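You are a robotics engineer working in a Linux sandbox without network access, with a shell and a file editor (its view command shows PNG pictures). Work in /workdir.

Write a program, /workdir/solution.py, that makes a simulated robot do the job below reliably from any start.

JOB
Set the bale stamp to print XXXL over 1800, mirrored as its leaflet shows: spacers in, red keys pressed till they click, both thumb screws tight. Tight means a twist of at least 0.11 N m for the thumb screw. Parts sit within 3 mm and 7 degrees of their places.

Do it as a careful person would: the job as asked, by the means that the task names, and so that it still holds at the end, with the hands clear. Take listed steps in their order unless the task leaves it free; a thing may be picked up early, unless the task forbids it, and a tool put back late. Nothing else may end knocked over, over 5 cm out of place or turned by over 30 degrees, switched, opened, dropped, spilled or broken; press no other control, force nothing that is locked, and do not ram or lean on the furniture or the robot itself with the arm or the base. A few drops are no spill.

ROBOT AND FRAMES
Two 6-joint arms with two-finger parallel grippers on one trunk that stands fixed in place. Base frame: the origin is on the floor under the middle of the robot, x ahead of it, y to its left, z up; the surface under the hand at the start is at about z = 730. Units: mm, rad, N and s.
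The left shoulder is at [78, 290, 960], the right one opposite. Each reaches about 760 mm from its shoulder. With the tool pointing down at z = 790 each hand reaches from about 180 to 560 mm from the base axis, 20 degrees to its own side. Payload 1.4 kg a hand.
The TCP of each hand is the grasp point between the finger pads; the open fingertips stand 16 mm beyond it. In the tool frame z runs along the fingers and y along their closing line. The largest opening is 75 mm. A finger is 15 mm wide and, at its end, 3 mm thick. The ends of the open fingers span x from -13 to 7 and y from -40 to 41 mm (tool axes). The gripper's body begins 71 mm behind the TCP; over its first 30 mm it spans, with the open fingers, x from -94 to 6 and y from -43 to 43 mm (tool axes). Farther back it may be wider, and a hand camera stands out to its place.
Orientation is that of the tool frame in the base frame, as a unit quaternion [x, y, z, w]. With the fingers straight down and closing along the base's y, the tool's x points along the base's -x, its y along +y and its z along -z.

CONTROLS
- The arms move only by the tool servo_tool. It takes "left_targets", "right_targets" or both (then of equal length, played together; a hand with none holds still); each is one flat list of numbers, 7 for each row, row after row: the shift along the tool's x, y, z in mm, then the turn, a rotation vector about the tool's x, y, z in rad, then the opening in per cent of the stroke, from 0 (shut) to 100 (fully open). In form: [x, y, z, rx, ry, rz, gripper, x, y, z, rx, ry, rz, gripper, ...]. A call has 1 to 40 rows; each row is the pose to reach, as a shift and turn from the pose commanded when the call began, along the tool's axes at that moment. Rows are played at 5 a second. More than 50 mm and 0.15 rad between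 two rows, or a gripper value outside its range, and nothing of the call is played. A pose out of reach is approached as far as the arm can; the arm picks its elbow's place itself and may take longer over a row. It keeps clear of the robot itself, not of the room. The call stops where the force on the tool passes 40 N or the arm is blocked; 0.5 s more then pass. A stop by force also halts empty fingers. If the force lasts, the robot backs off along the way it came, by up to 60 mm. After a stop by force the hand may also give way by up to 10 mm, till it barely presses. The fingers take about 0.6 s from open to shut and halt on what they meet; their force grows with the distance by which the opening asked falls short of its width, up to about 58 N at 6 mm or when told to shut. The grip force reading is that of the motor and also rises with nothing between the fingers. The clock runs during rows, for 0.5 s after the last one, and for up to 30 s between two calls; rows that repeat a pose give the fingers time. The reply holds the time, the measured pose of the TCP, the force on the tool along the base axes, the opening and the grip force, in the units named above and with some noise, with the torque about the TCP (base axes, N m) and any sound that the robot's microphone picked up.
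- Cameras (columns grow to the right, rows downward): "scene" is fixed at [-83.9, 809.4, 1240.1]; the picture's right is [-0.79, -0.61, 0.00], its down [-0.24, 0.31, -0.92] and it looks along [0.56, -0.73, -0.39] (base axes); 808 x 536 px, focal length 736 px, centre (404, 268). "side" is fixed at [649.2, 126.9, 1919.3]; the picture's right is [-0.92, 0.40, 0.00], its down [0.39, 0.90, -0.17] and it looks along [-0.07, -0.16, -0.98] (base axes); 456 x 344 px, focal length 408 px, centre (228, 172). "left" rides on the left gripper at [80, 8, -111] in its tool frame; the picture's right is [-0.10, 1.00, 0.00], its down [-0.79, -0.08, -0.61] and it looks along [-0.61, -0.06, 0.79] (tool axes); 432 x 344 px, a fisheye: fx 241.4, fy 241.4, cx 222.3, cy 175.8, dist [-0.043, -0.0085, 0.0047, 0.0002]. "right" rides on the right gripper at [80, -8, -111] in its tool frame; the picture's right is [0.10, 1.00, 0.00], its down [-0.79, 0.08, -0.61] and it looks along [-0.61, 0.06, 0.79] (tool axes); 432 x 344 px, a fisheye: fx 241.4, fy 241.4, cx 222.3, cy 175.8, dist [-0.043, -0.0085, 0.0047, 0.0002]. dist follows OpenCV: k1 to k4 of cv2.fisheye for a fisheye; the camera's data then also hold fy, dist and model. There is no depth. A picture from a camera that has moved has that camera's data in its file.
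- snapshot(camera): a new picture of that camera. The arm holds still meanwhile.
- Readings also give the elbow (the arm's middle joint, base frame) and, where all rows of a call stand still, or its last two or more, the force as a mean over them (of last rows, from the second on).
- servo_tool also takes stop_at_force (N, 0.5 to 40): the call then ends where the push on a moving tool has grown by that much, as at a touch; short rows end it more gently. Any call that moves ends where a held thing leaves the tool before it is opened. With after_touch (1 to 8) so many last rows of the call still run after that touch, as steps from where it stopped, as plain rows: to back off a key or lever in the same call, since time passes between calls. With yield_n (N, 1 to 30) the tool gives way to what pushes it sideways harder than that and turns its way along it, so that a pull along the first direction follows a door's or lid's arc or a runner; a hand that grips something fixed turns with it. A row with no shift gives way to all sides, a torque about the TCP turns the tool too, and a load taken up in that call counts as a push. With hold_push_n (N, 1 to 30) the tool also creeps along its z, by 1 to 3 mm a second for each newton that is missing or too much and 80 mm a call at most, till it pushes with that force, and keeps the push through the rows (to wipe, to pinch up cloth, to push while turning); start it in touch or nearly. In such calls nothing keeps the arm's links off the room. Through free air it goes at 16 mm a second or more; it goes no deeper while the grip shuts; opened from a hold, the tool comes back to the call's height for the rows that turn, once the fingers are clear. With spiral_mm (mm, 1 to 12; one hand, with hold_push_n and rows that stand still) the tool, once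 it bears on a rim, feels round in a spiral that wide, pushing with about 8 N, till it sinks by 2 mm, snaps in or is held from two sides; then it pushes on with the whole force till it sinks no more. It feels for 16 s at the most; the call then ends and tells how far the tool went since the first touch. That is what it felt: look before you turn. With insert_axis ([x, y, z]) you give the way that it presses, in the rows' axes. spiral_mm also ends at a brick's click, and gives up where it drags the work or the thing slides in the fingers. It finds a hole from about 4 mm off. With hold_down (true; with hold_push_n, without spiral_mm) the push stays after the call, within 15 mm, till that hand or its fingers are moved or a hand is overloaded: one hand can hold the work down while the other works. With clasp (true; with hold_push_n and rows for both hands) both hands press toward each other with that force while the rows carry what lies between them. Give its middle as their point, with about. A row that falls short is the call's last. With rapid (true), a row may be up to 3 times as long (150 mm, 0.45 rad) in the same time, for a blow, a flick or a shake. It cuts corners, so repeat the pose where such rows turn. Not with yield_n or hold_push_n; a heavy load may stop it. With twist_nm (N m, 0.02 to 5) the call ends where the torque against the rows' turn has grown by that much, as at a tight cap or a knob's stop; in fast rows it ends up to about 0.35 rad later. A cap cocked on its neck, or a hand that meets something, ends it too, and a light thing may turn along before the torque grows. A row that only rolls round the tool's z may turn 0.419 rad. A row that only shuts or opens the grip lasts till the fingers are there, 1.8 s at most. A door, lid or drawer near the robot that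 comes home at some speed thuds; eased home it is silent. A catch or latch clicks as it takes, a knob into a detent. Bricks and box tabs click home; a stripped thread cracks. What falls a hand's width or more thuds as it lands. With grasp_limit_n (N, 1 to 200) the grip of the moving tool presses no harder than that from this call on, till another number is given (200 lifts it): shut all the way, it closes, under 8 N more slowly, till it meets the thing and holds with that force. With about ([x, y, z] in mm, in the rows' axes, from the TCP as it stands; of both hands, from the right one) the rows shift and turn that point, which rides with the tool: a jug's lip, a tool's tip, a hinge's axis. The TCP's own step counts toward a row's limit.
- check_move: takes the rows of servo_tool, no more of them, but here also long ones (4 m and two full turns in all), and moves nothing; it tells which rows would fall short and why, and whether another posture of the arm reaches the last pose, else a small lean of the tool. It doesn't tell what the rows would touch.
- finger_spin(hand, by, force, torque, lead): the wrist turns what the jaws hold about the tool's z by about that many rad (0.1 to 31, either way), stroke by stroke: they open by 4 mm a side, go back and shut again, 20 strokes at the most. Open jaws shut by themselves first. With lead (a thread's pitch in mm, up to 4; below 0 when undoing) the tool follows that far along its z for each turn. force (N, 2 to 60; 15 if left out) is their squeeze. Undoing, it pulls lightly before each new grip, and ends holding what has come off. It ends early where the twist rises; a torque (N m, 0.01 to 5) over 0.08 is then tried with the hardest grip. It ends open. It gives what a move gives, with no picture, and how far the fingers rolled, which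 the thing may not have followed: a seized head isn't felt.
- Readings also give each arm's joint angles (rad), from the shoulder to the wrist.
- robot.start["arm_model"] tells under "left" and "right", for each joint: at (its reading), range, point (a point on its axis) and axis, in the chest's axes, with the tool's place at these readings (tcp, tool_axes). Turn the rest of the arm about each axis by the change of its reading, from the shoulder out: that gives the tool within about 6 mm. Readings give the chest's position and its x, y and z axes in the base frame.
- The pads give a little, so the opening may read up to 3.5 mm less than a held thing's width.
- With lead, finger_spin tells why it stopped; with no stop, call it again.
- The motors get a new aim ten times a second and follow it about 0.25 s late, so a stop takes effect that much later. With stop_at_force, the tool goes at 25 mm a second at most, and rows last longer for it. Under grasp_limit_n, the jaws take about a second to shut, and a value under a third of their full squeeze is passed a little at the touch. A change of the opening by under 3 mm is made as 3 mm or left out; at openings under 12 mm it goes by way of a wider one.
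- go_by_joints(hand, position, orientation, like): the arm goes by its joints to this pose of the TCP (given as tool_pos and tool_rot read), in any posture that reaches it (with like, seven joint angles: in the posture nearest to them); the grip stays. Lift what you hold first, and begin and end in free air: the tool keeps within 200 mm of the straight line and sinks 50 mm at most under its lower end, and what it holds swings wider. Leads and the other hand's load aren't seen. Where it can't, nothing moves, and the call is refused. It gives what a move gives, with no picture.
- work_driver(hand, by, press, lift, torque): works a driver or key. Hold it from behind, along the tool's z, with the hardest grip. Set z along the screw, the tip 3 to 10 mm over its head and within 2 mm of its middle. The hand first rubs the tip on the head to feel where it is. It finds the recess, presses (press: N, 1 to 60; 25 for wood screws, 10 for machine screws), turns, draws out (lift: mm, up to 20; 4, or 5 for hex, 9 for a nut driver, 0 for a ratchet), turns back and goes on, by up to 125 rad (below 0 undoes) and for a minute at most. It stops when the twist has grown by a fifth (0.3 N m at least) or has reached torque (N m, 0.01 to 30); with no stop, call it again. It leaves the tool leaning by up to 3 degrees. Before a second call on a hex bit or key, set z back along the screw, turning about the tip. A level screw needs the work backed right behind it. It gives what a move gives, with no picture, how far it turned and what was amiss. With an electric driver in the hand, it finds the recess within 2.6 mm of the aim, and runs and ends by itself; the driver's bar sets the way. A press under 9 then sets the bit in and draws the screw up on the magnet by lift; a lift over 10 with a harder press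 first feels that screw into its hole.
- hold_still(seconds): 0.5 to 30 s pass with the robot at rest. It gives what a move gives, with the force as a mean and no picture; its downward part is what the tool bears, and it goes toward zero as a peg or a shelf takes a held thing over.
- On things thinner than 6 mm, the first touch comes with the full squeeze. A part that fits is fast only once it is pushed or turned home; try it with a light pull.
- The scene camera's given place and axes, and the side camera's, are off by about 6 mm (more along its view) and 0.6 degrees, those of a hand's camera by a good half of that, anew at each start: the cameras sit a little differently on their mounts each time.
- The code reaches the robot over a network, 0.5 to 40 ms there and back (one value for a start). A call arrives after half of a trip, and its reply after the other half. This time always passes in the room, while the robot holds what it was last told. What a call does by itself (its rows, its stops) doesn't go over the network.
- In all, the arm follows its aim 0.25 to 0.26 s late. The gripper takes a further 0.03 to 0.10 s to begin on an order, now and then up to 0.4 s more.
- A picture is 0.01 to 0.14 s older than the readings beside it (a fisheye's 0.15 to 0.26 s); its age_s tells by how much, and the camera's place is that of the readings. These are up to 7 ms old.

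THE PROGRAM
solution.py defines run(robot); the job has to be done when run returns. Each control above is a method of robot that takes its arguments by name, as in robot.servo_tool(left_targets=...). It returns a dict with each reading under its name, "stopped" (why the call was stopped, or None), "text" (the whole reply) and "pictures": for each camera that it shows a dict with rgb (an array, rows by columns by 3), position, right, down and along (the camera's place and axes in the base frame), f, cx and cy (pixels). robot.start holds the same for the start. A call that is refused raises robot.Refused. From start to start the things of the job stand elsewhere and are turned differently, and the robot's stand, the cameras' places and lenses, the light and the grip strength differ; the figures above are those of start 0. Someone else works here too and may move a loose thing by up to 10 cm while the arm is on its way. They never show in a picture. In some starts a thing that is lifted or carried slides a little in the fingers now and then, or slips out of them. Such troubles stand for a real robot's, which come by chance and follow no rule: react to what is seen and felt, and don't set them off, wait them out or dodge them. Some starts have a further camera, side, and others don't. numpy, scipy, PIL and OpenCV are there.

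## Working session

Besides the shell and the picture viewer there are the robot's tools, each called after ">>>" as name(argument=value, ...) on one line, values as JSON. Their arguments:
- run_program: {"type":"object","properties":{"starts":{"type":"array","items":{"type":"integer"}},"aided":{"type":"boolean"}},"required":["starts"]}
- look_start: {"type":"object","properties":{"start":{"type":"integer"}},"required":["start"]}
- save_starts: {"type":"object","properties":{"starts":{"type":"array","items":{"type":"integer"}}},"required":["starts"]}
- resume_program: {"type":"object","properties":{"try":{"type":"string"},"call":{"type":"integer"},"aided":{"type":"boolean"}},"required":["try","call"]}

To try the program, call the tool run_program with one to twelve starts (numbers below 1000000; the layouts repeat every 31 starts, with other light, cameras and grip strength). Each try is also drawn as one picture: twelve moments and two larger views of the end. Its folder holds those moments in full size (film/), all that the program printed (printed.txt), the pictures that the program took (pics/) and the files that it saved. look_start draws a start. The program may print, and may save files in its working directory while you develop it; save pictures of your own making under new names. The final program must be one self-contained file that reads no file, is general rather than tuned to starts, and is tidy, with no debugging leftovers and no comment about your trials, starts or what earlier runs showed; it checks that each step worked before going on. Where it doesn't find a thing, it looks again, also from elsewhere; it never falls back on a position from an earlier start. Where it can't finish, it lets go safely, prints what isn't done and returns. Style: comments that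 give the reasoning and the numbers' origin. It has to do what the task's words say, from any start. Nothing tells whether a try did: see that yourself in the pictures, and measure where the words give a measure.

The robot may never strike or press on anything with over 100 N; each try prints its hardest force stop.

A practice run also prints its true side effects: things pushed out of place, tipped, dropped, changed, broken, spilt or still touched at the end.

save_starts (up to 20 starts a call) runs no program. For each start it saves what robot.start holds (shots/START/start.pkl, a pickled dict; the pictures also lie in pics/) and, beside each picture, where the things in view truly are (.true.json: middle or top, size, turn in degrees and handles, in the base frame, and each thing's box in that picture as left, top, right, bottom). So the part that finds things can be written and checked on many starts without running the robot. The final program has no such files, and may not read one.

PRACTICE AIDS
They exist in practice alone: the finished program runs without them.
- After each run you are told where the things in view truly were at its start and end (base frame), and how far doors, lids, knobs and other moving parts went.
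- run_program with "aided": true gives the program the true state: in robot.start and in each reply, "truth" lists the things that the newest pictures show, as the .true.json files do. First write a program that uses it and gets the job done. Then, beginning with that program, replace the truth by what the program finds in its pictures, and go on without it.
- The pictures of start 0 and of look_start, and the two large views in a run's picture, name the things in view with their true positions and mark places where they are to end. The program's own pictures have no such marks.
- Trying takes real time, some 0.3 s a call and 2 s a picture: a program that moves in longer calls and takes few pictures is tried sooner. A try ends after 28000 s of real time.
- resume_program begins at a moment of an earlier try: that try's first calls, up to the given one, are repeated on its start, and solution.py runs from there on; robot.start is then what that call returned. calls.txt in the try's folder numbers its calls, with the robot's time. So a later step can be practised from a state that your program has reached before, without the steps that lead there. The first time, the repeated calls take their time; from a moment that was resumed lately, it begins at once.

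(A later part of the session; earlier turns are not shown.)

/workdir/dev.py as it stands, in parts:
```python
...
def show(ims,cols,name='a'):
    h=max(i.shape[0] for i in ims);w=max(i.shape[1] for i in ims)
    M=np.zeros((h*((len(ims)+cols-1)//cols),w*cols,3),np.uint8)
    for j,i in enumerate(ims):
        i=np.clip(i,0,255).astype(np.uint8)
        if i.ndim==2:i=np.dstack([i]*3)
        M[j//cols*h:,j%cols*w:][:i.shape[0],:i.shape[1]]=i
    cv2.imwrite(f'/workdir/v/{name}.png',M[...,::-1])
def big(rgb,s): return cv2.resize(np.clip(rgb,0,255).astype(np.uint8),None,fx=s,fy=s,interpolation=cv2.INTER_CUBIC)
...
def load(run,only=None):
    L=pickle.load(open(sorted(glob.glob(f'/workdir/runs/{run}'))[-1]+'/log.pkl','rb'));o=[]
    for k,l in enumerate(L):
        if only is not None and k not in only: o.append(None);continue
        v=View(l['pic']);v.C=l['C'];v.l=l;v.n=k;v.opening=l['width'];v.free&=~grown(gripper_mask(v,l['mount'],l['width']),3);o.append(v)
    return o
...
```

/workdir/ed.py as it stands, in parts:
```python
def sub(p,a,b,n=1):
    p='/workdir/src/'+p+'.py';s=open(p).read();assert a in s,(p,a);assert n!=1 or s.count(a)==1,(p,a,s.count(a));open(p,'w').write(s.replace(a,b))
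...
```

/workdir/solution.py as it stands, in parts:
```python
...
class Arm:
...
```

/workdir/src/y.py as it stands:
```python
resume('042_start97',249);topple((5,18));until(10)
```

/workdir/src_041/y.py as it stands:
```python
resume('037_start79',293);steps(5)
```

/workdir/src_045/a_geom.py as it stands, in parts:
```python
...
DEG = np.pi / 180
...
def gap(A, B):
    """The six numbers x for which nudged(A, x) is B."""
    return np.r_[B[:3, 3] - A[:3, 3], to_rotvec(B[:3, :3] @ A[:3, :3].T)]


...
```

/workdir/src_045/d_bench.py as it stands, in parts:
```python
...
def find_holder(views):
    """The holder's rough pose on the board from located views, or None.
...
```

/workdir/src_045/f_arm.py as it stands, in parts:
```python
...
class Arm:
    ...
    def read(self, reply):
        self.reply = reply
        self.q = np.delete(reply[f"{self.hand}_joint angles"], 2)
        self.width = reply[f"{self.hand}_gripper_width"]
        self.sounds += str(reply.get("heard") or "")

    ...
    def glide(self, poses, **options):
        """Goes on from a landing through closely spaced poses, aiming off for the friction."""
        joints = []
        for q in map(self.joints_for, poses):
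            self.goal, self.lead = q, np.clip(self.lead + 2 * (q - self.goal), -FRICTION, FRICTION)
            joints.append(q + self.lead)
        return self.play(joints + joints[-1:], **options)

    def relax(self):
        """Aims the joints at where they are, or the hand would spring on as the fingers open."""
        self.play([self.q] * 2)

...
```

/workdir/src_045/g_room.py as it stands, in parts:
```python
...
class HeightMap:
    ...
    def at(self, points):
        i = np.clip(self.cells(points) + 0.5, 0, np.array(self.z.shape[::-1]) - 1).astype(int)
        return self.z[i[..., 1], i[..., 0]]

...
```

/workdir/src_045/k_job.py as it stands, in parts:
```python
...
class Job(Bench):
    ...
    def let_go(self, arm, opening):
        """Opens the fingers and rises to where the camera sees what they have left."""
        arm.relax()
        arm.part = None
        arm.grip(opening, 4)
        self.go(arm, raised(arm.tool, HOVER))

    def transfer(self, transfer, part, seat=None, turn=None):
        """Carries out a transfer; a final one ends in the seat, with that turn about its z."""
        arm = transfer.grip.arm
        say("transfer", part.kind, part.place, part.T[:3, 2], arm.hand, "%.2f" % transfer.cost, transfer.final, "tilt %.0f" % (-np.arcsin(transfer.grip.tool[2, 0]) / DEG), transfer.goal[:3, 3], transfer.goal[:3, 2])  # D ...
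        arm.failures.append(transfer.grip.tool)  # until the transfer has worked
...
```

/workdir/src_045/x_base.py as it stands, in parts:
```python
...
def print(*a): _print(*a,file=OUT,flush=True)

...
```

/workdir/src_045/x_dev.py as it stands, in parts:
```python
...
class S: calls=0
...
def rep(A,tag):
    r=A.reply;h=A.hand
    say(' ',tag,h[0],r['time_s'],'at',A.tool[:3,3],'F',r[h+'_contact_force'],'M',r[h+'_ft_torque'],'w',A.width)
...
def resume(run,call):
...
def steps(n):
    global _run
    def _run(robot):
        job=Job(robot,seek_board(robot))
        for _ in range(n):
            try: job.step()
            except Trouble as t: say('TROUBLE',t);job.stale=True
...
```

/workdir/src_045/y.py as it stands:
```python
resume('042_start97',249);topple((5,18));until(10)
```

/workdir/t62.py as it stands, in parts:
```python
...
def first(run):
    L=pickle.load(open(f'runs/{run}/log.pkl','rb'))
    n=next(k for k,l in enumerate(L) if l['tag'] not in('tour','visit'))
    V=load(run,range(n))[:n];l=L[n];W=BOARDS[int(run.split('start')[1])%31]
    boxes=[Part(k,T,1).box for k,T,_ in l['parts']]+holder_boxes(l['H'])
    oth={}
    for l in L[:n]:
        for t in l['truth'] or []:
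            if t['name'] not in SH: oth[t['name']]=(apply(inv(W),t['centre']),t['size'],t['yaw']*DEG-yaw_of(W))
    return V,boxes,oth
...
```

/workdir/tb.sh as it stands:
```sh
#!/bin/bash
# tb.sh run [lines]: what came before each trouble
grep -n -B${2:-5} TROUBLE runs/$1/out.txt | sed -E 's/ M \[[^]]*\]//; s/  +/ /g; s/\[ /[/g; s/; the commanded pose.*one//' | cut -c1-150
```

View /workdir/runs/045_start141/film.png

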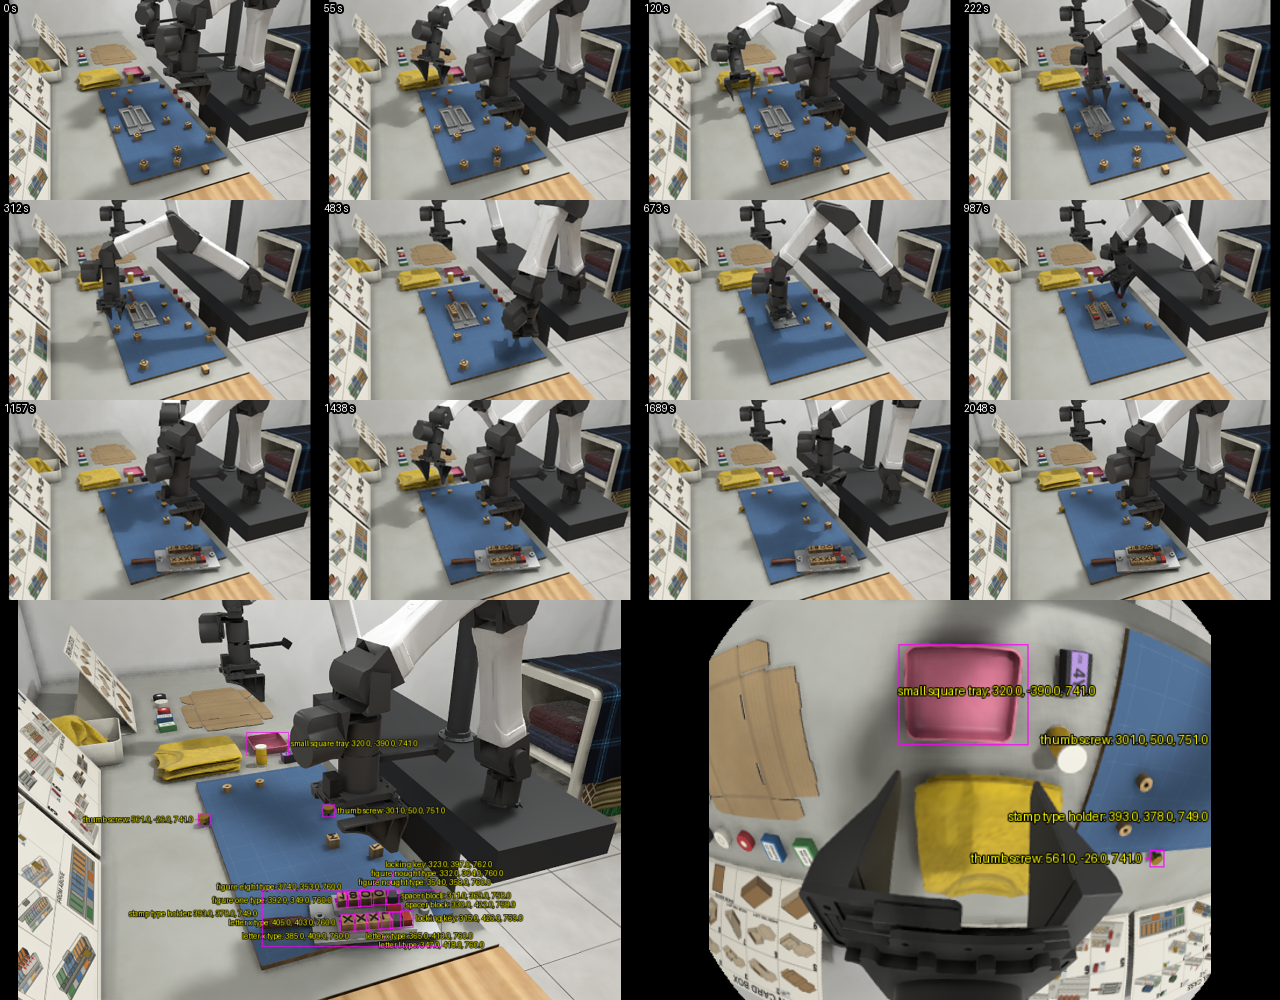

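```bash
cd /workdir; cat src/d_bench.py; grep -h -A1 "^  press" runs/04[1-5]*/out.txt | sed -E 's/ M \[[^]]*\]//; s/  +/ /g' | grep -v '^--' | grep -v look | cut -c1-110 | head -80
```

```text
# ======================================================================================
# The bench. The arms' readings are off by several degrees, far more than the fits allow,
# so all work is done in the frame of the blue board, whose printed grid tells each picture
# where it was taken from: origin in the middle of its top, x to the right, y away from the
# robot, z up. The holder's frame is alike, with x toward its handle. The sizes were
# measured in hand pictures against the grid.
# ======================================================================================

BOARD_HALF = np.array([320.0, 165.0])
TABLE_HEIGHT, TABLE_Z = 730.0, -10.0  # the table's top in the base frame, and in the board's
BOARD_BOX = (pose(TABLE_Z / 2 * UP), (*2 * BOARD_HALF, -TABLE_Z))
BOARD_OUTLINE = cut(rectangle(-320, 320, -165, 165, 0), 20, trim=4)
GRID = np.vstack([cut([(x, -150, 0), (x, 150, 0)], 25, False) for x in range(-300, 301, 50)]
                 + [cut([(-300, y, 0), (300, y, 0)], 25, False) for y in range(-150, 151, 50)])

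PLATE_TOP, WALL_TOP = 8.0, 18.0
ROW_Y = (28.0, -28.0)  # the leaflet's upper row, then its lower one
CHANNEL_HALF = np.array([55.0, 11.3])
FRAME_HALF = np.array([61.3, 20.0])
BOSS_X, BOSS_RADIUS = (-86.0, 86.0), 8.5
PLATE_BOX = (pose([0, 0, PLATE_TOP / 2]), (200, 100, PLATE_TOP))
HANDLE_BOX = (pose([139, 0, 9]), (78, 18, 18))
HOLDER_BOXES = ([PLATE_BOX, HANDLE_BOX]
                + [(pose([0, y, WALL_TOP / 2]), (*2 * FRAME_HALF, WALL_TOP)) for y in ROW_Y]
                + [(pose([x, 0, WALL_TOP / 2]), (17, 17, WALL_TOP)) for x in BOSS_X])
CHANNEL_WALLS = [wall for y in ROW_Y for side in (-1, 1) for wall in (
    (pose([0, y + side * 15.65, WALL_TOP / 2]), (122.6, 8.7, WALL_TOP)),
    (pose([side * 58.15, y, WALL_TOP / 2]), (6.3, 22.6, WALL_TOP)))]
PLATE_OUTLINE = cut(rectangle(-100, 100, -50, 50, PLATE_TOP), 8, trim=2)
# Beside the channels the plate is only a shaded ledge, whose edge does not show truly.
PLATE_OUTLINE = PLATE_OUTLINE[np.abs(PLATE_OUTLINE[:, :, 0]).min(1) > FRAME_HALF[0]]
# The channels' inner edges are left out: their chamfers shine differently from each side.
WALL_EDGES = np.vstack(
    [cut(rectangle(-FRAME_HALF[0], FRAME_HALF[0], y - FRAME_HALF[1], y + FRAME_HALF[1], WALL_TOP),
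         8, trim=2) for y in ROW_Y]
    + [cut(circle((x, 0, WALL_TOP), BOSS_RADIUS, 14), 8) for x in BOSS_X])


def level_points(xs, ys, z=0.0):
    x, y = np.meshgrid(xs, ys)
    return np.stack([x, y, np.full(x.shape, float(z))], -1)


def on_board(points, inset=0.0):
    return (np.abs(np.asarray(points)[..., :2]) < BOARD_HALF - inset).all(-1)


def holder_boxes(holder):
    return [(holder @ T, size) for T, size in HOLDER_BOXES]


def find_board(views):
    """The board's rough pose in the base frame, or None.

    Slides a rectangle of its size over the pictures, laid out flat at its height. With the
    arms and the work in the way, a half to three quarters of it show blue.
    """
    cell, best = 5.0, (-np.inf, None, 0.0)
    flat = level_points(np.arange(-800, 800, cell), np.arange(0, 1000, cell), TABLE_HEIGHT - TABLE_Z)
    size = tuple(int(n) for n in 2 * BOARD_HALF / cell)
    for yaw in np.arange(-170, -9, 2) * DEG:
        points = flat @ rz(yaw).T
        blue = np.mean([sample(view.blue, view.project(points)) for view in views], 0)
        inside = cv2.blur(blue, size)
        around = cv2.blur(blue, (size[0] + 16, size[1] + 16))
        _, score, _, (i, j) = cv2.minMaxLoc(blurred(2 * inside - 1.5 * around, 1.5))
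        if score > best[0]:
            best = (score, pose(points[j, i], rz(yaw)), inside[j, i])
    return best[1] if best[2] > 0.25 else None


def seek_board(robot):
    """Like find_board, by the first pictures or else by a new one from each camera in turn."""
    first = [picture for name, picture in robot.start["pictures"].items() if name != "side"]
    fresh = ([robot.snapshot(camera=name)["pictures"][name]] for name in robot.start["pictures"])
    boards = (find_board([View(p) for p in pictures]) for pictures in itertools.chain([first], fresh))
    return next((board for board in boards if board is not None), None)


def fit_camera(view, spread, holder, holder_mm, boxes):
    """Fits view.C, and the holder's pose if one is given, to the grid and the outlines.

    spread is the covariance of view.C as it stands, and holder_mm the doubt about the
    holder. Leaves in the view the information that the picture gives on its pose, and the
    share of the holder's outline that lies where the fit puts it. Returns the holder's pose.
    """
    start, scale = view.C, np.linalg.cholesky(spread)
    boxes = list(boxes) + (holder_boxes(holder) if holder is not None else [])
    # The grid is only some 3 grey levels brighter than the blue around it.
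    clean = grown(view.blue & view.free, -2).astype(np.float32)
    lines = (view.grey - blurred(view.grey * clean, 2) / (blurred(clean, 2) + 1e-3)) * clean
    lines = np.clip(lines * 95 / np.maximum(view.grey, 40), -6, 6)
    blueness = np.maximum(view.blueness, -5)

    def holder_at(x):
        return None if holder is None else slid(holder, x[6:] * holder_mm * [1, 1, 1 / 80])

    def cameras(x):
        C = nudged(start, scale @ x[:6])
        return [C, C] + ([inv(holder_at(x)) @ C] * 2 if holder is not None else [])

    def search(x, reach):
        view.C = cameras(x)[0]
        edges = [(BOARD_OUTLINE, blueness, "inside", 12), (GRID, lines, "line", 2.5),
                 (PLATE_OUTLINE, view.rgb[..., 0], "inside", 14),
                 (WALL_EDGES, view.rgb[..., 0], "inside", 14)]
        return [Matches(view, C, pieces[view.sees(apply(view.C @ inv(C), pieces), boxes).all(1)],
                        image, kind, reach, full, max(0.4, reach / 5))
                for C, (pieces, image, kind, full) in zip(cameras(x), edges)]

    # The search covers three standard deviations, as seen from some 200 mm away.
    doubt = view.focal[0] * (np.sqrt(np.trace(spread[3:, 3:]) / 3) + holder_mm / 200)
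    x = np.zeros(9)
    for reach in [r for r in (min(round(3 * doubt), 50), round(doubt)) if r > 6] + [6]:
        found = search(x, reach)
        share = min(1.0, reach / (3 * doubt))
        x = x + share * consensus(
            lambda d: np.concatenate([m.errors(C) for m, C in zip(found, cameras(x + share * d))]),
            np.concatenate([m.weight for m in found]), 9, 0.6 + reach / 30)
    for reach in (3, 2, 1.5):
        found = search(x, reach)
        x, information = solve(
            lambda x: np.concatenate([m.residual(C) for m, C in zip(found, cameras(x))]), x, 3)
    view.C = cameras(x)[0]
    of_camera = inv(inv(information + np.eye(9))[:6, :6]) - np.eye(6)
    view.information = inv(scale).T @ of_camera @ inv(scale)
    support, sought = np.array([(m.support(C), m.sought) for m, C in zip(found, cameras(x))]).T
    view.board_share = support[0] / (sought[0] + 5)  # DEV
    view.holder_share = support[2:].sum() / (sought[2:].sum() + 10)
    return holder_at(x)


def find_holder(views):
    """The holder's rough pose on the board from located views, or None.

    It shows as a grey plate with a red-brown handle at one end, and blue around it.
    """
    cell, best = 3.0, (0.0, None)
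    flat = level_points(np.arange(-420, 421, cell), np.arange(-270, 271, cell), PLATE_TOP)
    layers, count = np.zeros(flat.shape, np.float32), 0.1
    for view in views:
        pixels = view.project(flat)
        r, g, b = np.moveaxis(sample(view.rgb, pixels), -1, 0)
        seen = sample(view.free, pixels) * on_board(flat)
        kinds = np.stack([(b < 1.35 * r) & (r < 1.25 * b), r > 1.35 * g, b > 1.5 * r], -1)
        layers, count = layers + kinds * seen[..., None], count + seen[..., None]
    layers = (layers / count).astype(np.float32)
    around = level_points(np.arange(-180, 181, cell), np.arange(-180, 181, cell), 4)
    for yaw in np.arange(-180, 180, 3) * DEG:
        plate, handle = (box_distance(around @ rz(yaw), *box) for box in (PLATE_BOX, HANDLE_BOX))
        parts = [(plate < 0, 0.6), (handle < 0, 0.2), ((plate > 0) & (plate < 12), 0.2)]
        template = np.stack([weight * m / m.sum() for m, weight in parts], -1).astype(np.float32)
        _, score, _, (i, j) = cv2.minMaxLoc(cv2.matchTemplate(layers, template, cv2.TM_CCORR))
        if score > best[0]:
            middle = len(around) // 2
            best = (score, pose(flat[j + middle, i + middle] * [1, 1, 0], rz(yaw)))
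    return best[1] if best[0] > 0.5 else None


 press 15 l 816.2 at [-55.15 87.71 41.23] F [-2.1, 1.0, 15.3] w 20.8
 press 15 l 558.7 at [-48.82 88.2 36.74] F [-1.6, 1.5, 14.3] w 21.0
 press 12 l 602.7 at [-55.19 31.26 39.4 ] F [-2.3, 0.5, 14.7] w 20.8
 press 21 l 916.4 at [-46.66 72.09 33.55] F [-3.3, 7.0, 15.8] w 20.7
 T relax [-60.8 26.9 36.1] [-0.5, 3.2, 6.5] 20.7 [('spacer', [-69.5, 28.2, 18.0], 0), ('spacer', [-70.5, -27.8
 press 18 r 1037.2 at [-32.61 15.22 36.38] F [0.0, -0.9, 16.4] w 20.7
 T relax [-49.3 -30.6 39.5] [-1.2, -1.5, 4.2] 20.7 [('spacer', [-69.5, 28.2, 18.0], 0), ('spacer', [-69.5, -27
 press 21 l 889.2 at [-42.6 74.07 35.21] F [-2.7, 6.4, 14.4] w 20.8
 T relax [-57.4 26.9 37.2] [-2.0, 1.0, 5.1] 20.8 [('spacer', [-70.0, 29.0, 18.0], 0), ('spacer', [-69.0, -28.0
 press 15 r 1008.8 at [-31.16 17.63 37.32] F [-2.6, -3.4, 13.0] w 20.8
 T relax [-48.2 -29.6 38.8] [-1.3, -1.8, 3.8] 20.8 [('spacer', [-71.0, 28.0, 18.0], 0), ('spacer', [-70.0, -28
 press 18 l 1030.4 at [-38.63 74.69 37.06] F [-3.7, 5.6, 15.4] w 20.8
 press 15 r 1149.6 at [-31.08 16.58 37.27] F [1.3, -0.7, 14.8] w 20.8
 land r let_go h12 off [ 0.9 -1.2 -4.1] lag [ 2 11 -9 15 7 9] [2.3, 3.3, -0.1] [ 0.84 1.09 0.8 1.09 1.4 -0.67]
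 press 15 l 671.4 at [-49.13 87.67 37.06] F [-3.1, 1.5, 15.2] w 21.1
 press 12 l 717.7 at [-55.24 31.5 40.94] F [-1.5, 1.4, 15.6] w 20.8
 press 18 l 750.3 at [-24.09 75.46 37.06] F [-0.9, 4.5, 16.3] w 20.6
 press 15 l 811.4 at [-29.68 21.4 38.01] F [-1.2, -0.8, 18.5] w 20.8
 press 21 l 1335.0 at [-40.66 74.04 36.2 ] F [-3.4, 6.9, 16.9] w 20.7
 press 15 r 1455.2 at [-29.63 16.49 36.27] F [-2.1, -4.0, 13.3] w 20.7
 land r let_go h12 off [ 1.4 -0.8 -2.6] lag [-1 9 -7 13 5 11] [-0.8, -0.8, 0.1] [ 0.84 1.08 0.81 1.08 1.39 -0.
 press 15 l 719.5 at [-48.74 87.75 37.58] F [-2.3, 2.4, 13.4] w 21.0
 press 12 l 764.0 at [-55.42 31.3 41.86] F [-0.2, 1.8, 15.1] w 20.7
 press 15 l 873.5 at [-24.65 58.05 38.24] F [-1.2, -0.5, 20.9] w 20.9
 press 24 l 1011.4 at [-26.78 -0.75 32.33] F [-2.2, -0.1, 31.3] w 20.9
EVENT 1016.5 None snap
 press 15 r 1339.1 at [ 4.24 -6.65 39.92] F [0.3, -1.2, 16.1] w 20.7
 press 15 r 1454.1 at [ 23.36 -57.63 36.64] F [-0.7, -0.3, 13.7] w 20.7
```

```bash
cd /workdir; cat resurvey.py; cat ed.py; cat lv.py | head -40
```

```text
from dev import *
# resurvey.py run first : repeats find_parts on a logged tour, from the seated parts on
def say(*a): pass
def metal(v,H):
    m=np.any([v.outline(apply(T,CORNERS*z)) for T,z in holder_boxes(H)],0);v.materials['slate']=np.minimum(v.materials['slate'],1-grown(m,2)*ramp(v.grey,100,135))
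def bench(l,keep=lambda k,T,seat:seat is not None):
    B=object.__new__(Job);B.holder=l['H'];B.arms=[];B.slabs=lambda:l['slab'];B.parts=[];B.fixed=HeightMap()
    for k,T,seat in l['parts']:
        if keep(k,T,seat): p=Part(k,T,1);p.seat=seat;B.parts.append(p)
    return B
if __name__=='__main__':
    import dev;dev.say=say
    run,a=sys.argv[1],int(sys.argv[2]);drop=eval(sys.argv[3]) if len(sys.argv)>3 else []
    V=[v for v in load(run)[a:a+14] if v.l['tag']=='tour'][:12];B=bench(V[-1].l,lambda k,T,s:s is not None and s not in drop)
    for v in V: metal(v,B.holder)
    t=time.time();F=(setattr(B,"visit",lambda *a:False),(kn:=list(B.parts)),B.find_parts(V,[]),B.lying(*kn))[-1];tr=truths(V,int(run.split('start')[1]))
    for p in F:
        m=min(tr,key=lambda t:norm(t['p']-p.place));d=norm(m['p']-p.place)
        if p.kind!='stand' and(d>2.5 or m['tilt']>3 or B.on_holder(p.place) or np.abs(p.T[2,:3]).max()<.99): print(p.kind,p.place.round(),'%.2f'%p.score,'slant %.0f'%np.degrees(np.arccos(min(1,np.abs(p.T[2,:3]).max()))),'|',m['kind'],'%.1f'%d,m['tilt'])
    print(len(F),{m:B.missing(m) for m in STOCK},round(time.time()-t),'s')
def sub(p,a,b,n=1):
    p='/workdir/src/'+p+'.py';s=open(p).read();assert a in s,(p,a);assert n!=1 or s.count(a)==1,(p,a,s.count(a));open(p,'w').write(s.replace(a,b))
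def between(p,a,b,new):
    """replaces from the start of a up to (not including) b"""
    p='/workdir/src/'+p+'.py';s=open(p).read();i=s.index(a);j=s.index(b,i+1) if b else len(s);open(p,'w').write(s[:i]+new+s[j:])
from dev import *
# lv.py run cols scale crop idx...
run=sys.argv[1];L=pickle.load(open(glob.glob(f'runs/{run}*')[-1]+'/log.pkl','rb'))
cols=int(sys.argv[2]);s=float(sys.argv[3]);x0,y0,x1,y1=eval(sys.argv[4]);o=[]
for k in sys.argv[5:]:
    l=L[int(k)];im=big(l['pic']['rgb'][y0:y1,x0:x1]*1.15,s);label(im,k+' '+l['tag']);o.append(im)
show(o,cols)
```

```bash
cd /workdir; cat dev.py | head -50
cat > t71.py <<'E'
from dev import *
import dev,inspect
src=open('src/d_bench.py').read();src=src[src.index('def find_holder'):].replace('return best[1] if best[0] > 0.5 else None','return best,layers')
exec(src)
V=load('045_start141')
o=[]
for a in (0,94,106):
    W=[v for v in V[a:a+12] if v.l['tag']=='tour']
    (s,H),layers=find_holder(W);print(a,len(W),s,gap(np.eye(4),H)[[0,1,5]]*[1,1,1/DEG]);o.append(big(layers[::-1]*255,2))
show(o,2)
E
python t71.py
```

```text
import os
os.environ['OMP_NUM_THREADS']='1';os.environ['OPENBLAS_NUM_THREADS']='1'
import glob,pickle,json,time,sys
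for _f in sorted(glob.glob('/workdir/src/[a-w]_*.py')): exec(compile(open(_f).read(),_f,'exec'))
np.set_printoptions(precision=2,suppress=True,linewidth=200)
def start(s): return pickle.load(open(f'/workdir/shots/{s}/start.pkl','rb'))
def show(ims,cols,name='a'):
    h=max(i.shape[0] for i in ims);w=max(i.shape[1] for i in ims)
    M=np.zeros((h*((len(ims)+cols-1)//cols),w*cols,3),np.uint8)
    for j,i in enumerate(ims):
        i=np.clip(i,0,255).astype(np.uint8)
        if i.ndim==2:i=np.dstack([i]*3)
        M[j//cols*h:,j%cols*w:][:i.shape[0],:i.shape[1]]=i
    cv2.imwrite(f'/workdir/v/{name}.png',M[...,::-1])
def big(rgb,s): return cv2.resize(np.clip(rgb,0,255).astype(np.uint8),None,fx=s,fy=s,interpolation=cv2.INTER_CUBIC)
def dots(im,px,s,c=(255,0,0),r=1):
    for p in np.reshape(px,(-1,2)): cv2.circle(im,tuple(int(v) for v in np.round(((p+.5)*s-.5)*16)),int(r*16),c,-1,16,4)
def label(im,t,p=(2,10),c=(255,255,0),sz=.4): cv2.putText(im,str(t),(int(p[0]),int(p[1])),0,sz,c,1,16)
SH={'figure eight type':'8','figure nought type':'0','figure one type':'1','figure seven type':'7','letter l type':'L','letter m type':'M','letter x type':'X','locking key':'key','spacer block':'spacer','thumb screw':'screw'}
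BOARDS=pickle.load(open('/workdir/boards.pkl','rb'))
def load(run,only=None):
    L=pickle.load(open(sorted(glob.glob(f'/workdir/runs/{run}'))[-1]+'/log.pkl','rb'));o=[]
    for k,l in enumerate(L):
        if only is not None and k not in only: o.append(None);continue
        v=View(l['pic']);v.C=l['C'];v.l=l;v.n=k;v.opening=l['width'];v.free&=~grown(gripper_mask(v,l['mount'],l['width']),3);o.append(v)
    return o
def truths(views,s):
    W=BOARDS[s%31];d={}
    for v in views:
        for t in v.l['truth'] or []:
            if t['name'] in SH:
                p=apply(inv(W),t['centre'])
                for k in list(d):
                    if norm(d[k]['p']-p)<8: del d[k]
                d[t['name'],tuple(p.round())]=dict(kind=SH[t['name']],p=p,yaw=t['yaw']*DEG-yaw_of(W),tilt=t['tilt'],size=t['size'],n=v.n,ft=t['foot_top_z'])
    return list(d.values())
0 12 0.858109176158905 [ 0. 60.  0.]
94 12 0.42606687545776367 [-240.  -33.   93.]
106 12 0.43052124977111816 [-240.  -33.   93.]
```

View /workdir/v/a.png

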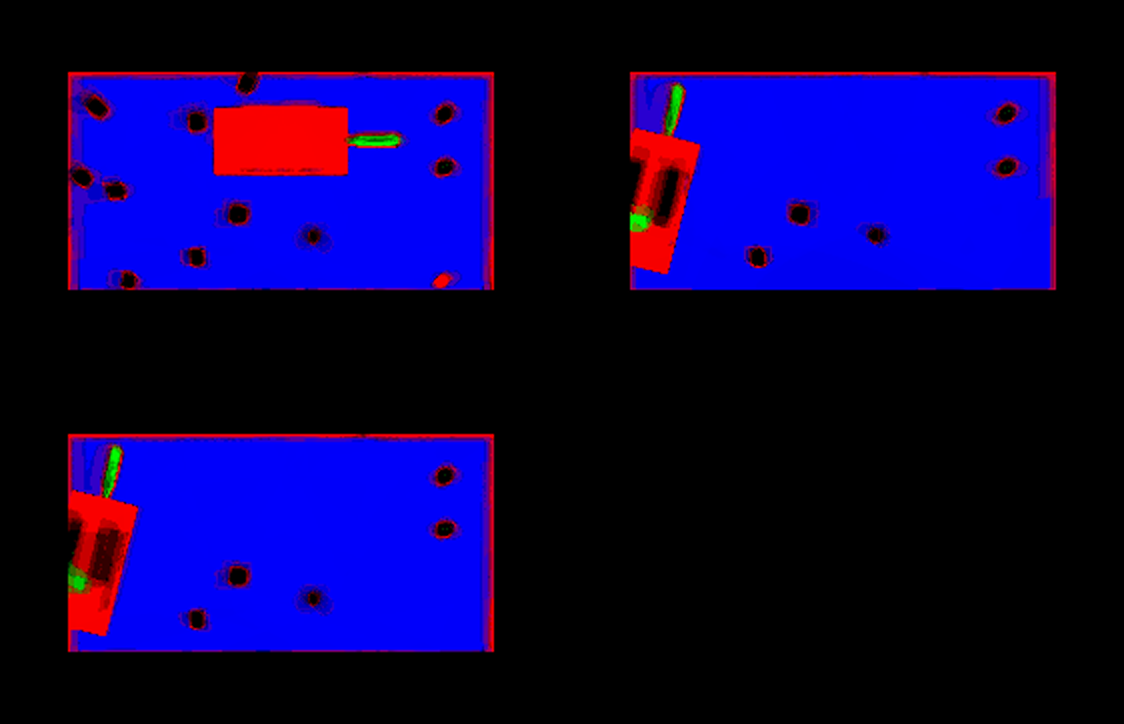

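```bash
cd /workdir; cat > t72.py <<'E'
from dev import *
from multiprocessing import Pool
src=open('src/d_bench.py').read();src=src[src.index('def find_holder'):].replace('return best[1] if best[0] > 0.5 else None','return best')
exec(src)
def one(run):
    V=load(run);out=[];k=0
    while k<len(V):
        if V[k].l['tag']=='tour':
            W=[v for v in V[k:k+12] if v.l['tag']=='tour'];s,H=find_holder(W);n=min(k+12,len(V)-1)
            while n<len(V)-1 and V[n].l['H'] is None: n+=1
            out.append('%d:%.2f(%d)%s'%(k,s,sum(p[2] is not None for p in V[k].l['parts']),(gap(V[n].l['H'],H)[[0,1,5]]*[1,1,1/DEG]).round().astype(int)));k+=12
            if len(out)>3: break
        else: k+=1
    return run+' '+' '.join(out)
if __name__=='__main__':
    runs=[r.split('/')[1] for r in sorted(glob.glob('runs/0[34]*/log.pkl'))][-22:]
    with Pool(4) as p:
        for r in p.imap(one,runs): print(r)
E
nproc; timeout 550 python t72.py
```

```text
2
```

```bash
cd /workdir; pkill -f t72.py; python - <<'E'
from ed import *
sub('d_bench',"kinds = np.stack([(b < 1.35 * r) & (r < 1.25 * b), r > 1.35 * g, b > 1.5 * r], -1)","kinds = np.stack([b < 1.35 * r, r > 1.35 * g, b > 1.5 * r], -1)")
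sub('d_bench',"It shows as a grey plate with a red-brown handle at one end, and blue around it.","Empty or filled, it shows as a plate-sized gap in the blue with a red-brown handle at one end.")
sub('k_job',"""        arm.relax()
        # It latches only with its top up""","""        arm.relax()
        # A cocked key may right itself and latch only as the hand lifts. So the hand lifts in
        # short calls, and comes back down at a click, or it would carry off the holder.
        for height in range(0, 13, 3):
            if not arm.latched:
                arm.glide([at(-1, height)])
                if arm.latched:
                    arm.glide([at(-1, z) for z in range(height, -4, -1)])
        # It latches only with its top up""")
E
sed -i 's/show(o,2)//' t71.py; timeout 200 python t71.py
cat > t72.py <<'E'
from dev import *
src=open('src/d_bench.py').read();src=src[src.index('def find_holder'):].replace('return best[1] if best[0] > 0.5 else None','return best')
exec(src)
for run in sys.argv[1:]:
    L=pickle.load(open(f'runs/{run}/log.pkl','rb'));ks=[k for k in range(len(L)) if L[k]['tag']=='tour' and (k==0 or L[k-1]['tag']!='tour')]
    for k in (ks[0],ks[-1]):
        V=[v for v in load(run,range(k,k+12)) if v and v.l['tag']=='tour'];s,H=find_holder(V)
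        print(run,k,'%.2f'%s,sum(p[2] is not None for p in L[k]['parts']),(gap(L[k+13]['H'],H)[[0,1,5]]*[1,1,1/DEG]).round(),flush=True)
E
timeout 300 python t72.py 045_start106 045_start137 045_start145 045_start128 042_start66
```

```text
0 12 0.8586430549621582 [ 0. 60.  0.]
94 12 0.5013341903686523 [-240.  -33.   93.]
106 12 0.5001490116119385 [-240.  -33.   93.]
045_start106 0 0.87 0 [ 0. -0.  0.]
045_start106 97 0.85 13 [-1. -0. -0.]
045_start137 0 0.86 0 [ 0. -0. -0.]
045_start137 100 0.83 13 [ 1. -5.  2.]
045_start145 0 0.86 0 [ 1. -0. -0.]
045_start145 113 0.85 10 [ 1. -1.  1.]
045_start128 0 0.87 0 [-0. -1.  0.]
045_start128 97 0.87 5 [-0.  0. -0.]
042_start66 0 0.85 0 [-0. -1.  0.]
042_start66 104 0.87 12 [-0.  3. -0.]
```

```bash
cd /workdir; ./tb.sh 045_start106 12; ./tb.sh 045_start137 12;  ./tb.sh 045_start145 6
```

```text
23- look 16 l study [1.56 -0.41 0.04] 0.87 0.00 [-0.62 60.04 0.13] 
24- look 17 l study [0.46 1.38 0.78] 0.68 0.90 [-1.09 60.17 0.05] 
25- look 18 l study [-1.07 -0.03 0.15] 0.76 0.00 [-1.09 60.17 0.05] 
26-ring [0.59 0.58 0.27]
27-survey M(-64,-50)0.74 8(100,-29)0.71 1(-245,-58)0.69 L(-250,34)0.71 key(36,-40)0.79 0(-297,-13)0.74 0(-157,-163)0.72 X(36,-148)0.67 7(-126,-115)0.7
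28-step at call 43
29-drag [0. 0. 0. 0. 0. 0.] []
30-step at call 43
31-transfer X [-294.79 -75.77 12. ] [0. 0. 1.] left 0.29 True tilt 12 [43.89 88.21 20. ] [0. 0. 1.]
32-gone? 0 [-296.63 -12.87 12. ] 0.0 1.0
33- look 19 l take [-0.04 -0.68 0.21] 0.79 0.00 [-1.09 60.17 0.05] STALE
34-refit [-0.1 -0.32 0. 0. 0. 0.03] 0.70
35:TROUBLE a part has been moved 
--
264-tight after 6.01
265- look 93 l tighten [-0.58 -0.37 0.05] 0.80 0.67 [-1.34 63.49 -2.57] 
266-step at call 399
267-transfer screw [364.22 -18.42 1. ] [0. 0. -1.] right 5.29 False tilt -25 [210. -25. 14.22] [-0.98 0. -0.21]
268- look 94 r take [-1.01 1.29 0.4 ] 0.70 0.00 [-1.34 63.49 -2.57] 
269-refit [0.07 -0.64 0. -0. 0. -0.18] 0.73
270- shut r 1072.8 at [359.21 -18.99 9.92] F [1.4, 1.9, 4.4] w 23.4
271- look 95 r carry [-0.94 0.27 0.14] 0.82 0.67 [-0.63 63.69 -2.49] 
272-in hand [-1.00 0.57 0.75]
273- down r 1082.8 at [218.41 -24.8 22.99] F [-0.3, -0.6, 0.5] w 23.4
274- look 96 r release [0.67 1.1 -0.07] 0.83 0.67 [-1.05 63.98 -3.06] 
275-put [12.74 2.32 0. 0. 0. -0.75] 0.35
276:TROUBLE the screw did not come to rest as it was put down 
146- look 50 l take [0.29 0.63 1.7 ] 0.70 0.00 [-0.71 60.21 -0.12] 
147-refit [0.05 -0.45 0. 0. 0. 0.01] 0.65
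148- shut l 500.4 at [206.16 134.31 31.84] F [-1.7, 0.5, 2.0] w 20.7
149- look 51 l carry [-0.08 -0.49 0.44] 0.85 0.63 [-0.76 60.18 -0.05] 
150-in hand [1.00 0.50 0.58]
151- in [-6.83 -0.6 1.84] l 509.1 at [-46.13 31.64 40.77] F [0.5, -0.3, 0.9] w 20.7
152- slid [1.89 -1.35 1.5 ] 3 0.4 l 510.8 at [-37.44 30.87 40.41] F [-0.1, 0.6, -0.3] w 20.7
153- down [1.02 -0.96 -0.28] l 512.0 at [-38.37 31.22 38.61] F [0.5, 1.5, 6.2] w 20.7
154- look 52 l set_block [-0.33 -0.16 0.22] 0.84 0.67 [-0.72 60.19 -0.05] 
155-stands spacer 1 upright [1.5 0. 0. 0. 0. ] 0.026
156- look 53 l over_holder [0.01 -0.12 0.24] 0.82 0.75 [-0.72 60.2 -0.08] 
157-stands spacer 1 upright [0.1 0. 0. 0. 0. ] 0.008
158:TROUBLE the spacer does not seem to stand in its channel 
--
263-tight after 6.02
264- look 96 l tighten [-0.31 0.04 0.54] 0.81 0.67 [0.12 61.62 -1.7 ] 
265-step at call 408
266-transfer screw [365.41 -18.37 1. ] [0. -0. -1.] right 5.29 False tilt -25 [210. -25. 14.22] [-0.85 0.49 -0.21]
267- look 97 r take [-1.75 0.7 0.17] 0.71 0.00 [0.12 61.62 -1.7 ] 
268-refit [-0.91 -1.11 0. 0. 0. 0.07] 0.55
269- shut r 1120.8 at [359.02 -20.75 9.77] F [-0.3, 0.3, 3.4] w 23.7
270- look 98 r carry [0.53 0.98 -0.85] 0.78 0.52 [1.11 61.21 -1.87] 
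271-in hand [0.50 0.64 0.68]
272- down r 1131.2 at [217.11 -30.41 20.77] F [-0.3, -0.8, 1.6] w 23.7
273- look 99 r release [0.09 -0.25 -0.2 ] 0.84 0.55 [0.85 62.1 -1.86] 
274-put [6.97 -0.98 0. 0. -0. -0.79] 0.37
275:TROUBLE the screw did not come to rest as it was put down 
211-ring [1.2 1.2]
212-step at call 271
213-transfer 0 [-67.37 -125.34 12. ] [-0. 0. 1.] right 0.25 True tilt 12 [58.2 -42.36 20. ] [0. 0. 1.]
214-gone? 0 [-67.37 -125.34 12. ] 0.0 1.0
215- look 75 r take [0.27 0.89 -0.01] 0.85 0.79 [58.86 -11.03 23.52] STALE
216-refit [4.43 7.25 0. 0. 0. 0.33] 0.14
217:TROUBLE the 0 could not be gripped as it was seen 
--
313-stands spacer 1 upright [-2.7 0. 0. 0. 0. ] 0.088
314-step at call 395
315-transfer key [156.7 193.74 -3. ] [0.69 0.72 0. ] right 3.54 False tilt 38 [140. 125. 7.] [0.87 -0.5 0. ]
316- look 112 r take [0.45 0.64 3.52] 0.77 0.55 [58.83 -10.47 22.78] 
317-refit [0.03 -0.76 0. -0. -0. 0.05] 0.76
318- land r close_on h28 off [1. 0.5 19.1] lag [-2 27 -138 133 6 5] [1.9, 0.6, 0.2] [0.15 1.4 0.45 0.74 1.18 -0.56]
319:TROUBLE the key could not be gripped as it was seen 
```

```bash
cd /workdir; echo "resume('045_start141',333);trace(['key']);steps(2)" > src/y.py; ./mk.sh src/x_dev.py src/y.py; python -m py_compile solution.py; sed -n 330,337p runs/045_start141/calls.txt | cut -c1-100
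```

```text
330 952.2 s servo_tool
331 953.8 s servo_tool
332 957.3 s servo_tool
333 957.3 s snapshot
334 966.7 s servo_tool
335 970.2 s servo_tool
336 970.2 s snapshot
337 975.1 s servo_tool
```

>>> resume_program(try="045_start141", call=333, aided=true)

```text
start 141: the program ran to its end; ended at 1040 s after 42 calls; force stops 0; side effects: none; picture: runs/046_start141/film.png
truly, at the start (base frame, mm): letter x type middle [531.0, 151.0, 752.0], turned -115.0 degrees; letter x type middle [390.0, 397.0, 752.0], turned -35.0 degrees; letter x type middle [369.0, 346.0, 752.0], turned 8.0 degrees; letter l type middle [318.0, 451.0, 741.0], turned 179.0 degrees; spacer block middle [192.0, 66.0, 741.0], turned -104.0 degrees; figure one type middle [235.0, 327.0, 752.0], turned 79.0 degrees; figure eight type middle [190.0, 277.0, 740.0], turned -31.0 degrees; figure nought type middle [473.0, 226.0, 752.0], turned 101.0 degrees; figure nought type middle [494.0, 374.0, 752.0], turned -42.0 degrees; spacer block middle [236.0, -142.0, 750.0], turned 42.0 degrees; locking key middle [192.0, -78.0, 741.0], turned -112.0 degrees; locking key middle [206.0, 10.0, 741.0], turned 70.0 degrees; thumb screw middle [301.0, 50.0, 751.0], turned -60.0 degrees; thumb screw middle [561.0, -26.0, 741.0], turned -178.0 degrees; figure seven type middle [270.0, 226.0, 752.0], turned -85.0 degrees; letter m type middle [335.0, 164.0, 752.0], turned -95.0 degrees
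truly, at the end (base frame, mm): letter x type middle [443.0, 67.0, 760.0], turned 89.0 degrees; letter x type middle [442.0, 27.0, 760.0], turned -92.0 degrees; letter x type middle [442.0, 47.0, 760.0], turned -91.0 degrees; letter l type middle [443.0, 86.0, 760.0], turned -91.0 degrees; spacer block middle [387.0, 104.0, 758.0], turned -91.0 degrees; figure one type middle [386.0, 25.0, 760.0], turned -91.0 degrees; figure eight type middle [386.0, 42.0, 760.0], turned -91.0 degrees; figure nought type middle [387.0, 63.0, 760.0], turned 89.0 degrees; figure nought type middle [387.0, 84.0, 760.0], turned -91.0 degrees; spacer block middle [444.0, 104.0, 758.0], turned 89.0 degrees; locking key middle [388.0, 120.0, 759.0], turned -92.0 degrees; locking key middle [444.0, 119.0, 759.0], turned 89.0 degrees; thumb screw middle [417.0, 158.0, 766.0], turned 28.0 degrees; thumb screw middle [561.0, -26.0, 741.0], turned -178.0 degrees; letter m type middle [335.0, 164.0, 752.0], turned -95.0 degrees; blue work board middle [385.0, 100.0, 742.0], turned -90.0 degrees
109 10
```

```bash
cd /workdir; sed -E 's/ M \[[^]]*\]//; s/  +/ /g' runs/046_start141/out.txt | cut -c1-190 | head -40
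```

```text
step at call 333
 look 88 r over_holder [ 0.37 -0.32 -0.06] 0.85 0.54 [27.98 30.15 -1.3 ] 
stands 1 0.93
stands 8 0.95
stands 0 0.93
stands 0 0.93
transfer key [139.99 -99.81 10.75] [-0. -0. 1.] left 0.33 True tilt 12 [-18.99 3.15 18.75] [0. 0. 1.]
 look 89 l take [ 0.23 -0.65 0.36] 0.83 0.29 [27.98 30.15 -1.3 ] 
refit [ 1.96 1.13 0. 0. -0. 0. ] 0.73
 shut l 988.0 at [140.02 -94.2 32.48] F [0.6, -0.8, 4.0] w 20.9
 look 90 l carry [ 0.23 -0.25 0.03] 0.85 0.67 [28.05 29.99 -1.34] 
in hand [0.25 0.60 0.60]
 in [-11.82 -0.52 13.88] l 996.2 at [-35.45 3.08 54.18] F [-0.3, 0.2, 0.3] w 20.9
 slid [ 2.5 -1.07 12.6 ] 3 -2.0 l 998.0 at [-21.02 2.16 52.94] F [-1.7, 1.6, 1.5] w 20.9
 down [ 2.41 -1.13 0.82] l 1000.3 at [-21.15 2.05 41.15] F [-0.5, 0.8, 7.4] w 20.9
EVENT 1006.0 None snap
 press 12 l 1006.0 at [-26.7 2.9 38.96] F [-1.8, 0.6, 15.6] w 20.9
 look 91 l set_block [0.11 0.39 0.33] 0.86 0.73 [28.19 30.03 -1.35] 
step at call 364
transfer screw [ 49.09 -83.66 11. ] [0. 0. 1.] left 0.07 True tilt 12 [-57.79 32.05 25.7 ] [0. 0. 1.]
 look 92 l take [-0.6 0.3 0.35] 0.81 0.67 [27.77 29.69 -0.83] 
refit [ 0.64 -0.65 0. 0. 0. -0.04] 0.54
 shut l 1025.1 at [ 49.89 -82.43 29.25] F [-0.4, -0.4, 2.9] w 23.2
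 look 93 l carry [0.12 0.37 0.11] 0.87 0.73 [28.2 29.9 -1.31] 
in hand [0.00 0.59 0.59]
 screw in [ 0.06 -0.23 1.13] l 1034.3 at [-58.55 30.83 43.58] F [0.7, -0.3, 7.1] w 23.2
 look 94 l set_screw [-0.34 0.33 0.15] 0.90 0.72 [27.65 29.78 -1.35] 
screw stands 0.59
```

```bash
cd /workdir; cat > src/y.py <<'E'
resume('045_start141',333);steps(1)
_read=Arm.read
def read(A,r):
    if 'snap' in str(r.get('heard')): S.hidden=True;r=dict(r,heard=None)
    elif getattr(S,'hidden',0):
        f=[f for f,_ in traceback.walk_stack(None) if f.f_code.co_name=='press_home']
        if f and f[0].f_locals.get('height')==3: S.hidden=False;r=dict(r,heard='snap')
    _read(A,r)
    if hasattr(S,'hidden'): rep(A,'read')
Arm.read=read
E
./mk.sh src/x_dev.py src/y.py; python -m py_compile solution.py
```

```text
(no output)
```

>>> resume_program(try="045_start141", call=333, aided=true)

```text
start 141: the program ran to its end; ended at 1023 s after 29 calls; force stops 0; side effects: none; picture: runs/047_start141/film.png
truly, at the start (base frame, mm): letter x type middle [531.0, 151.0, 752.0], turned -115.0 degrees; letter x type middle [390.0, 397.0, 752.0], turned -35.0 degrees; letter x type middle [369.0, 346.0, 752.0], turned 8.0 degrees; letter l type middle [318.0, 451.0, 741.0], turned 179.0 degrees; spacer block middle [192.0, 66.0, 741.0], turned -104.0 degrees; figure one type middle [235.0, 327.0, 752.0], turned 79.0 degrees; figure eight type middle [190.0, 277.0, 740.0], turned -31.0 degrees; figure nought type middle [473.0, 226.0, 752.0], turned 101.0 degrees; figure nought type middle [494.0, 374.0, 752.0], turned -42.0 degrees; spacer block middle [236.0, -142.0, 750.0], turned 42.0 degrees; locking key middle [192.0, -78.0, 741.0], turned -112.0 degrees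; locking key middle [206.0, 10.0, 741.0], turned 70.0 degrees; thumb screw middle [301.0, 50.0, 751.0], turned -60.0 degrees; thumb screw middle [561.0, -26.0, 741.0], turned -178.0 degrees; figure seven type middle [270.0, 226.0, 752.0], turned -85.0 degrees; letter m type middle [335.0, 164.0, 752.0], turned -95.0 degrees
truly, at the end (base frame, mm): letter x type middle [442.0, 66.0, 760.0], turned 89.0 degrees; letter x type middle [442.0, 26.0, 760.0], turned -91.0 degrees; letter x type middle [442.0, 46.0, 760.0], turned -91.0 degrees; letter l type middle [443.0, 85.0, 760.0], turned -91.0 degrees; spacer block middle [387.0, 103.0, 758.0], turned -92.0 degrees; figure one type middle [386.0, 25.0, 760.0], turned -91.0 degrees; figure eight type middle [386.0, 42.0, 760.0], turned -92.0 degrees; figure nought type middle [386.0, 63.0, 760.0], turned 88.0 degrees; figure nought type middle [387.0, 84.0, 760.0], turned -92.0 degrees; spacer block middle [443.0, 102.0, 758.0], turned 89.0 degrees; locking key middle [388.0, 121.0, 759.0], turned -92.0 degrees; locking key middle [444.0, 119.0, 759.0], turned 89.0 degrees; thumb screw middle [301.0, 50.0, 751.0], turned -60.0 degrees; thumb screw middle [561.0, -26.0, 741.0], turned -178.0 degrees; blue work board middle [385.0, 100.0, 742.0], turned -90.0 degrees; letter m type middle [335.0, 164.0, 752.0], turned -95.0 degrees
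92 5
```

```bash
cd /workdir; sed -E 's/ M \[[^]]*\]//; s/  +/ /g' runs/047_start141/out.txt | cut -c1-150 | tail -26
```

```text
stands 0 0.93
stands 0 0.93
transfer key [139.99 -99.81 10.75] [-0. -0. 1.] left 0.33 True tilt 12 [-18.99 3.15 18.75] [0. 0. 1.]
 look 89 l take [ 0.18 -0.54 0.56] 0.83 0.29 [27.91 30.14 -1.27] 
refit [ 1.89 1.2 0. 0. -0. 0.01] 0.73
 shut l 988.5 at [139.72 -94.67 32.76] F [0.1, -1.7, 5.7] w 20.9
 look 90 l carry [ 0.6 -0.04 -0.05] 0.85 0.74 [27.98 30. -1.3 ] 
in hand [0.25 0.64 0.66]
 in [-11.33 -0.14 14.58] l 997.0 at [-34.73 3.28 55.15] F [-0.1, 0.2, 0.3] w 20.9
 slid [ 3.33 -0.12 12.71] 3 -2.0 l 998.7 at [-20.06 3.04 53.28] F [-0.4, 1.3, -0.9] w 20.9
 down [ 2.44 -1.5 -0.29] l 1001.1 at [-20.87 1.74 40.31] F [-1.1, 0.6, 5.9] w 20.9
EVENT 1006.6 None snap
 read l 1006.6 at [-25.42 2.44 38.5 ] F [-1.4, 0.4, 14.4] w 20.9
 read l 1008.0 at [-25.97 2.21 37.91] F [-2.0, -0.4, 20.4] w 20.9
 read l 1009.3 at [-25.79 2.57 37.43] F [-3.5, 0.4, 27.3] w 20.9
 read l 1010.7 at [-26.77 0.78 34.67] F [-3.4, 0.7, 29.0] w 20.9
 read l 1012.0 at [-27.44 -0.81 32.48] F [-4.2, 1.0, 31.2] w 20.9
 press 24 l 1012.0 at [-27.44 -0.81 32.48] F [-4.2, 1.0, 31.2] w 20.9
 read l 1012.9 at [-25.04 2.79 38.51] F [-0.8, -0.8, 15.1] w 20.9
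 read l 1013.9 at [-24.14 3.13 39.83] F [-1.2, 0.5, -3.5] w 20.9
 read l 1014.8 at [-24.56 3.03 42.73] F [0.9, -0.8, -5.4] w 20.9
 read l 1017.0 at [-24.8 2.64 38.92] F [-2.2, 0.7, 8.0] w 20.9
 read l 1017.9 at [-24.62 2.95 39.64] F [-0.4, 0.0, 3.8] w 20.9
 read l 1019.4 at [-24.62 2.95 39.64] F [-0.1, -0.4, 0.5] w 31.9
 read l 1022.6 at [-24.47 3.22 80.14] F [-0.4, -0.1, -0.4] w 31.9
 look 91 l set_block [0.4 0.01 0.27] 0.86 0.76 [27.5 29.74 -1.45] 
```

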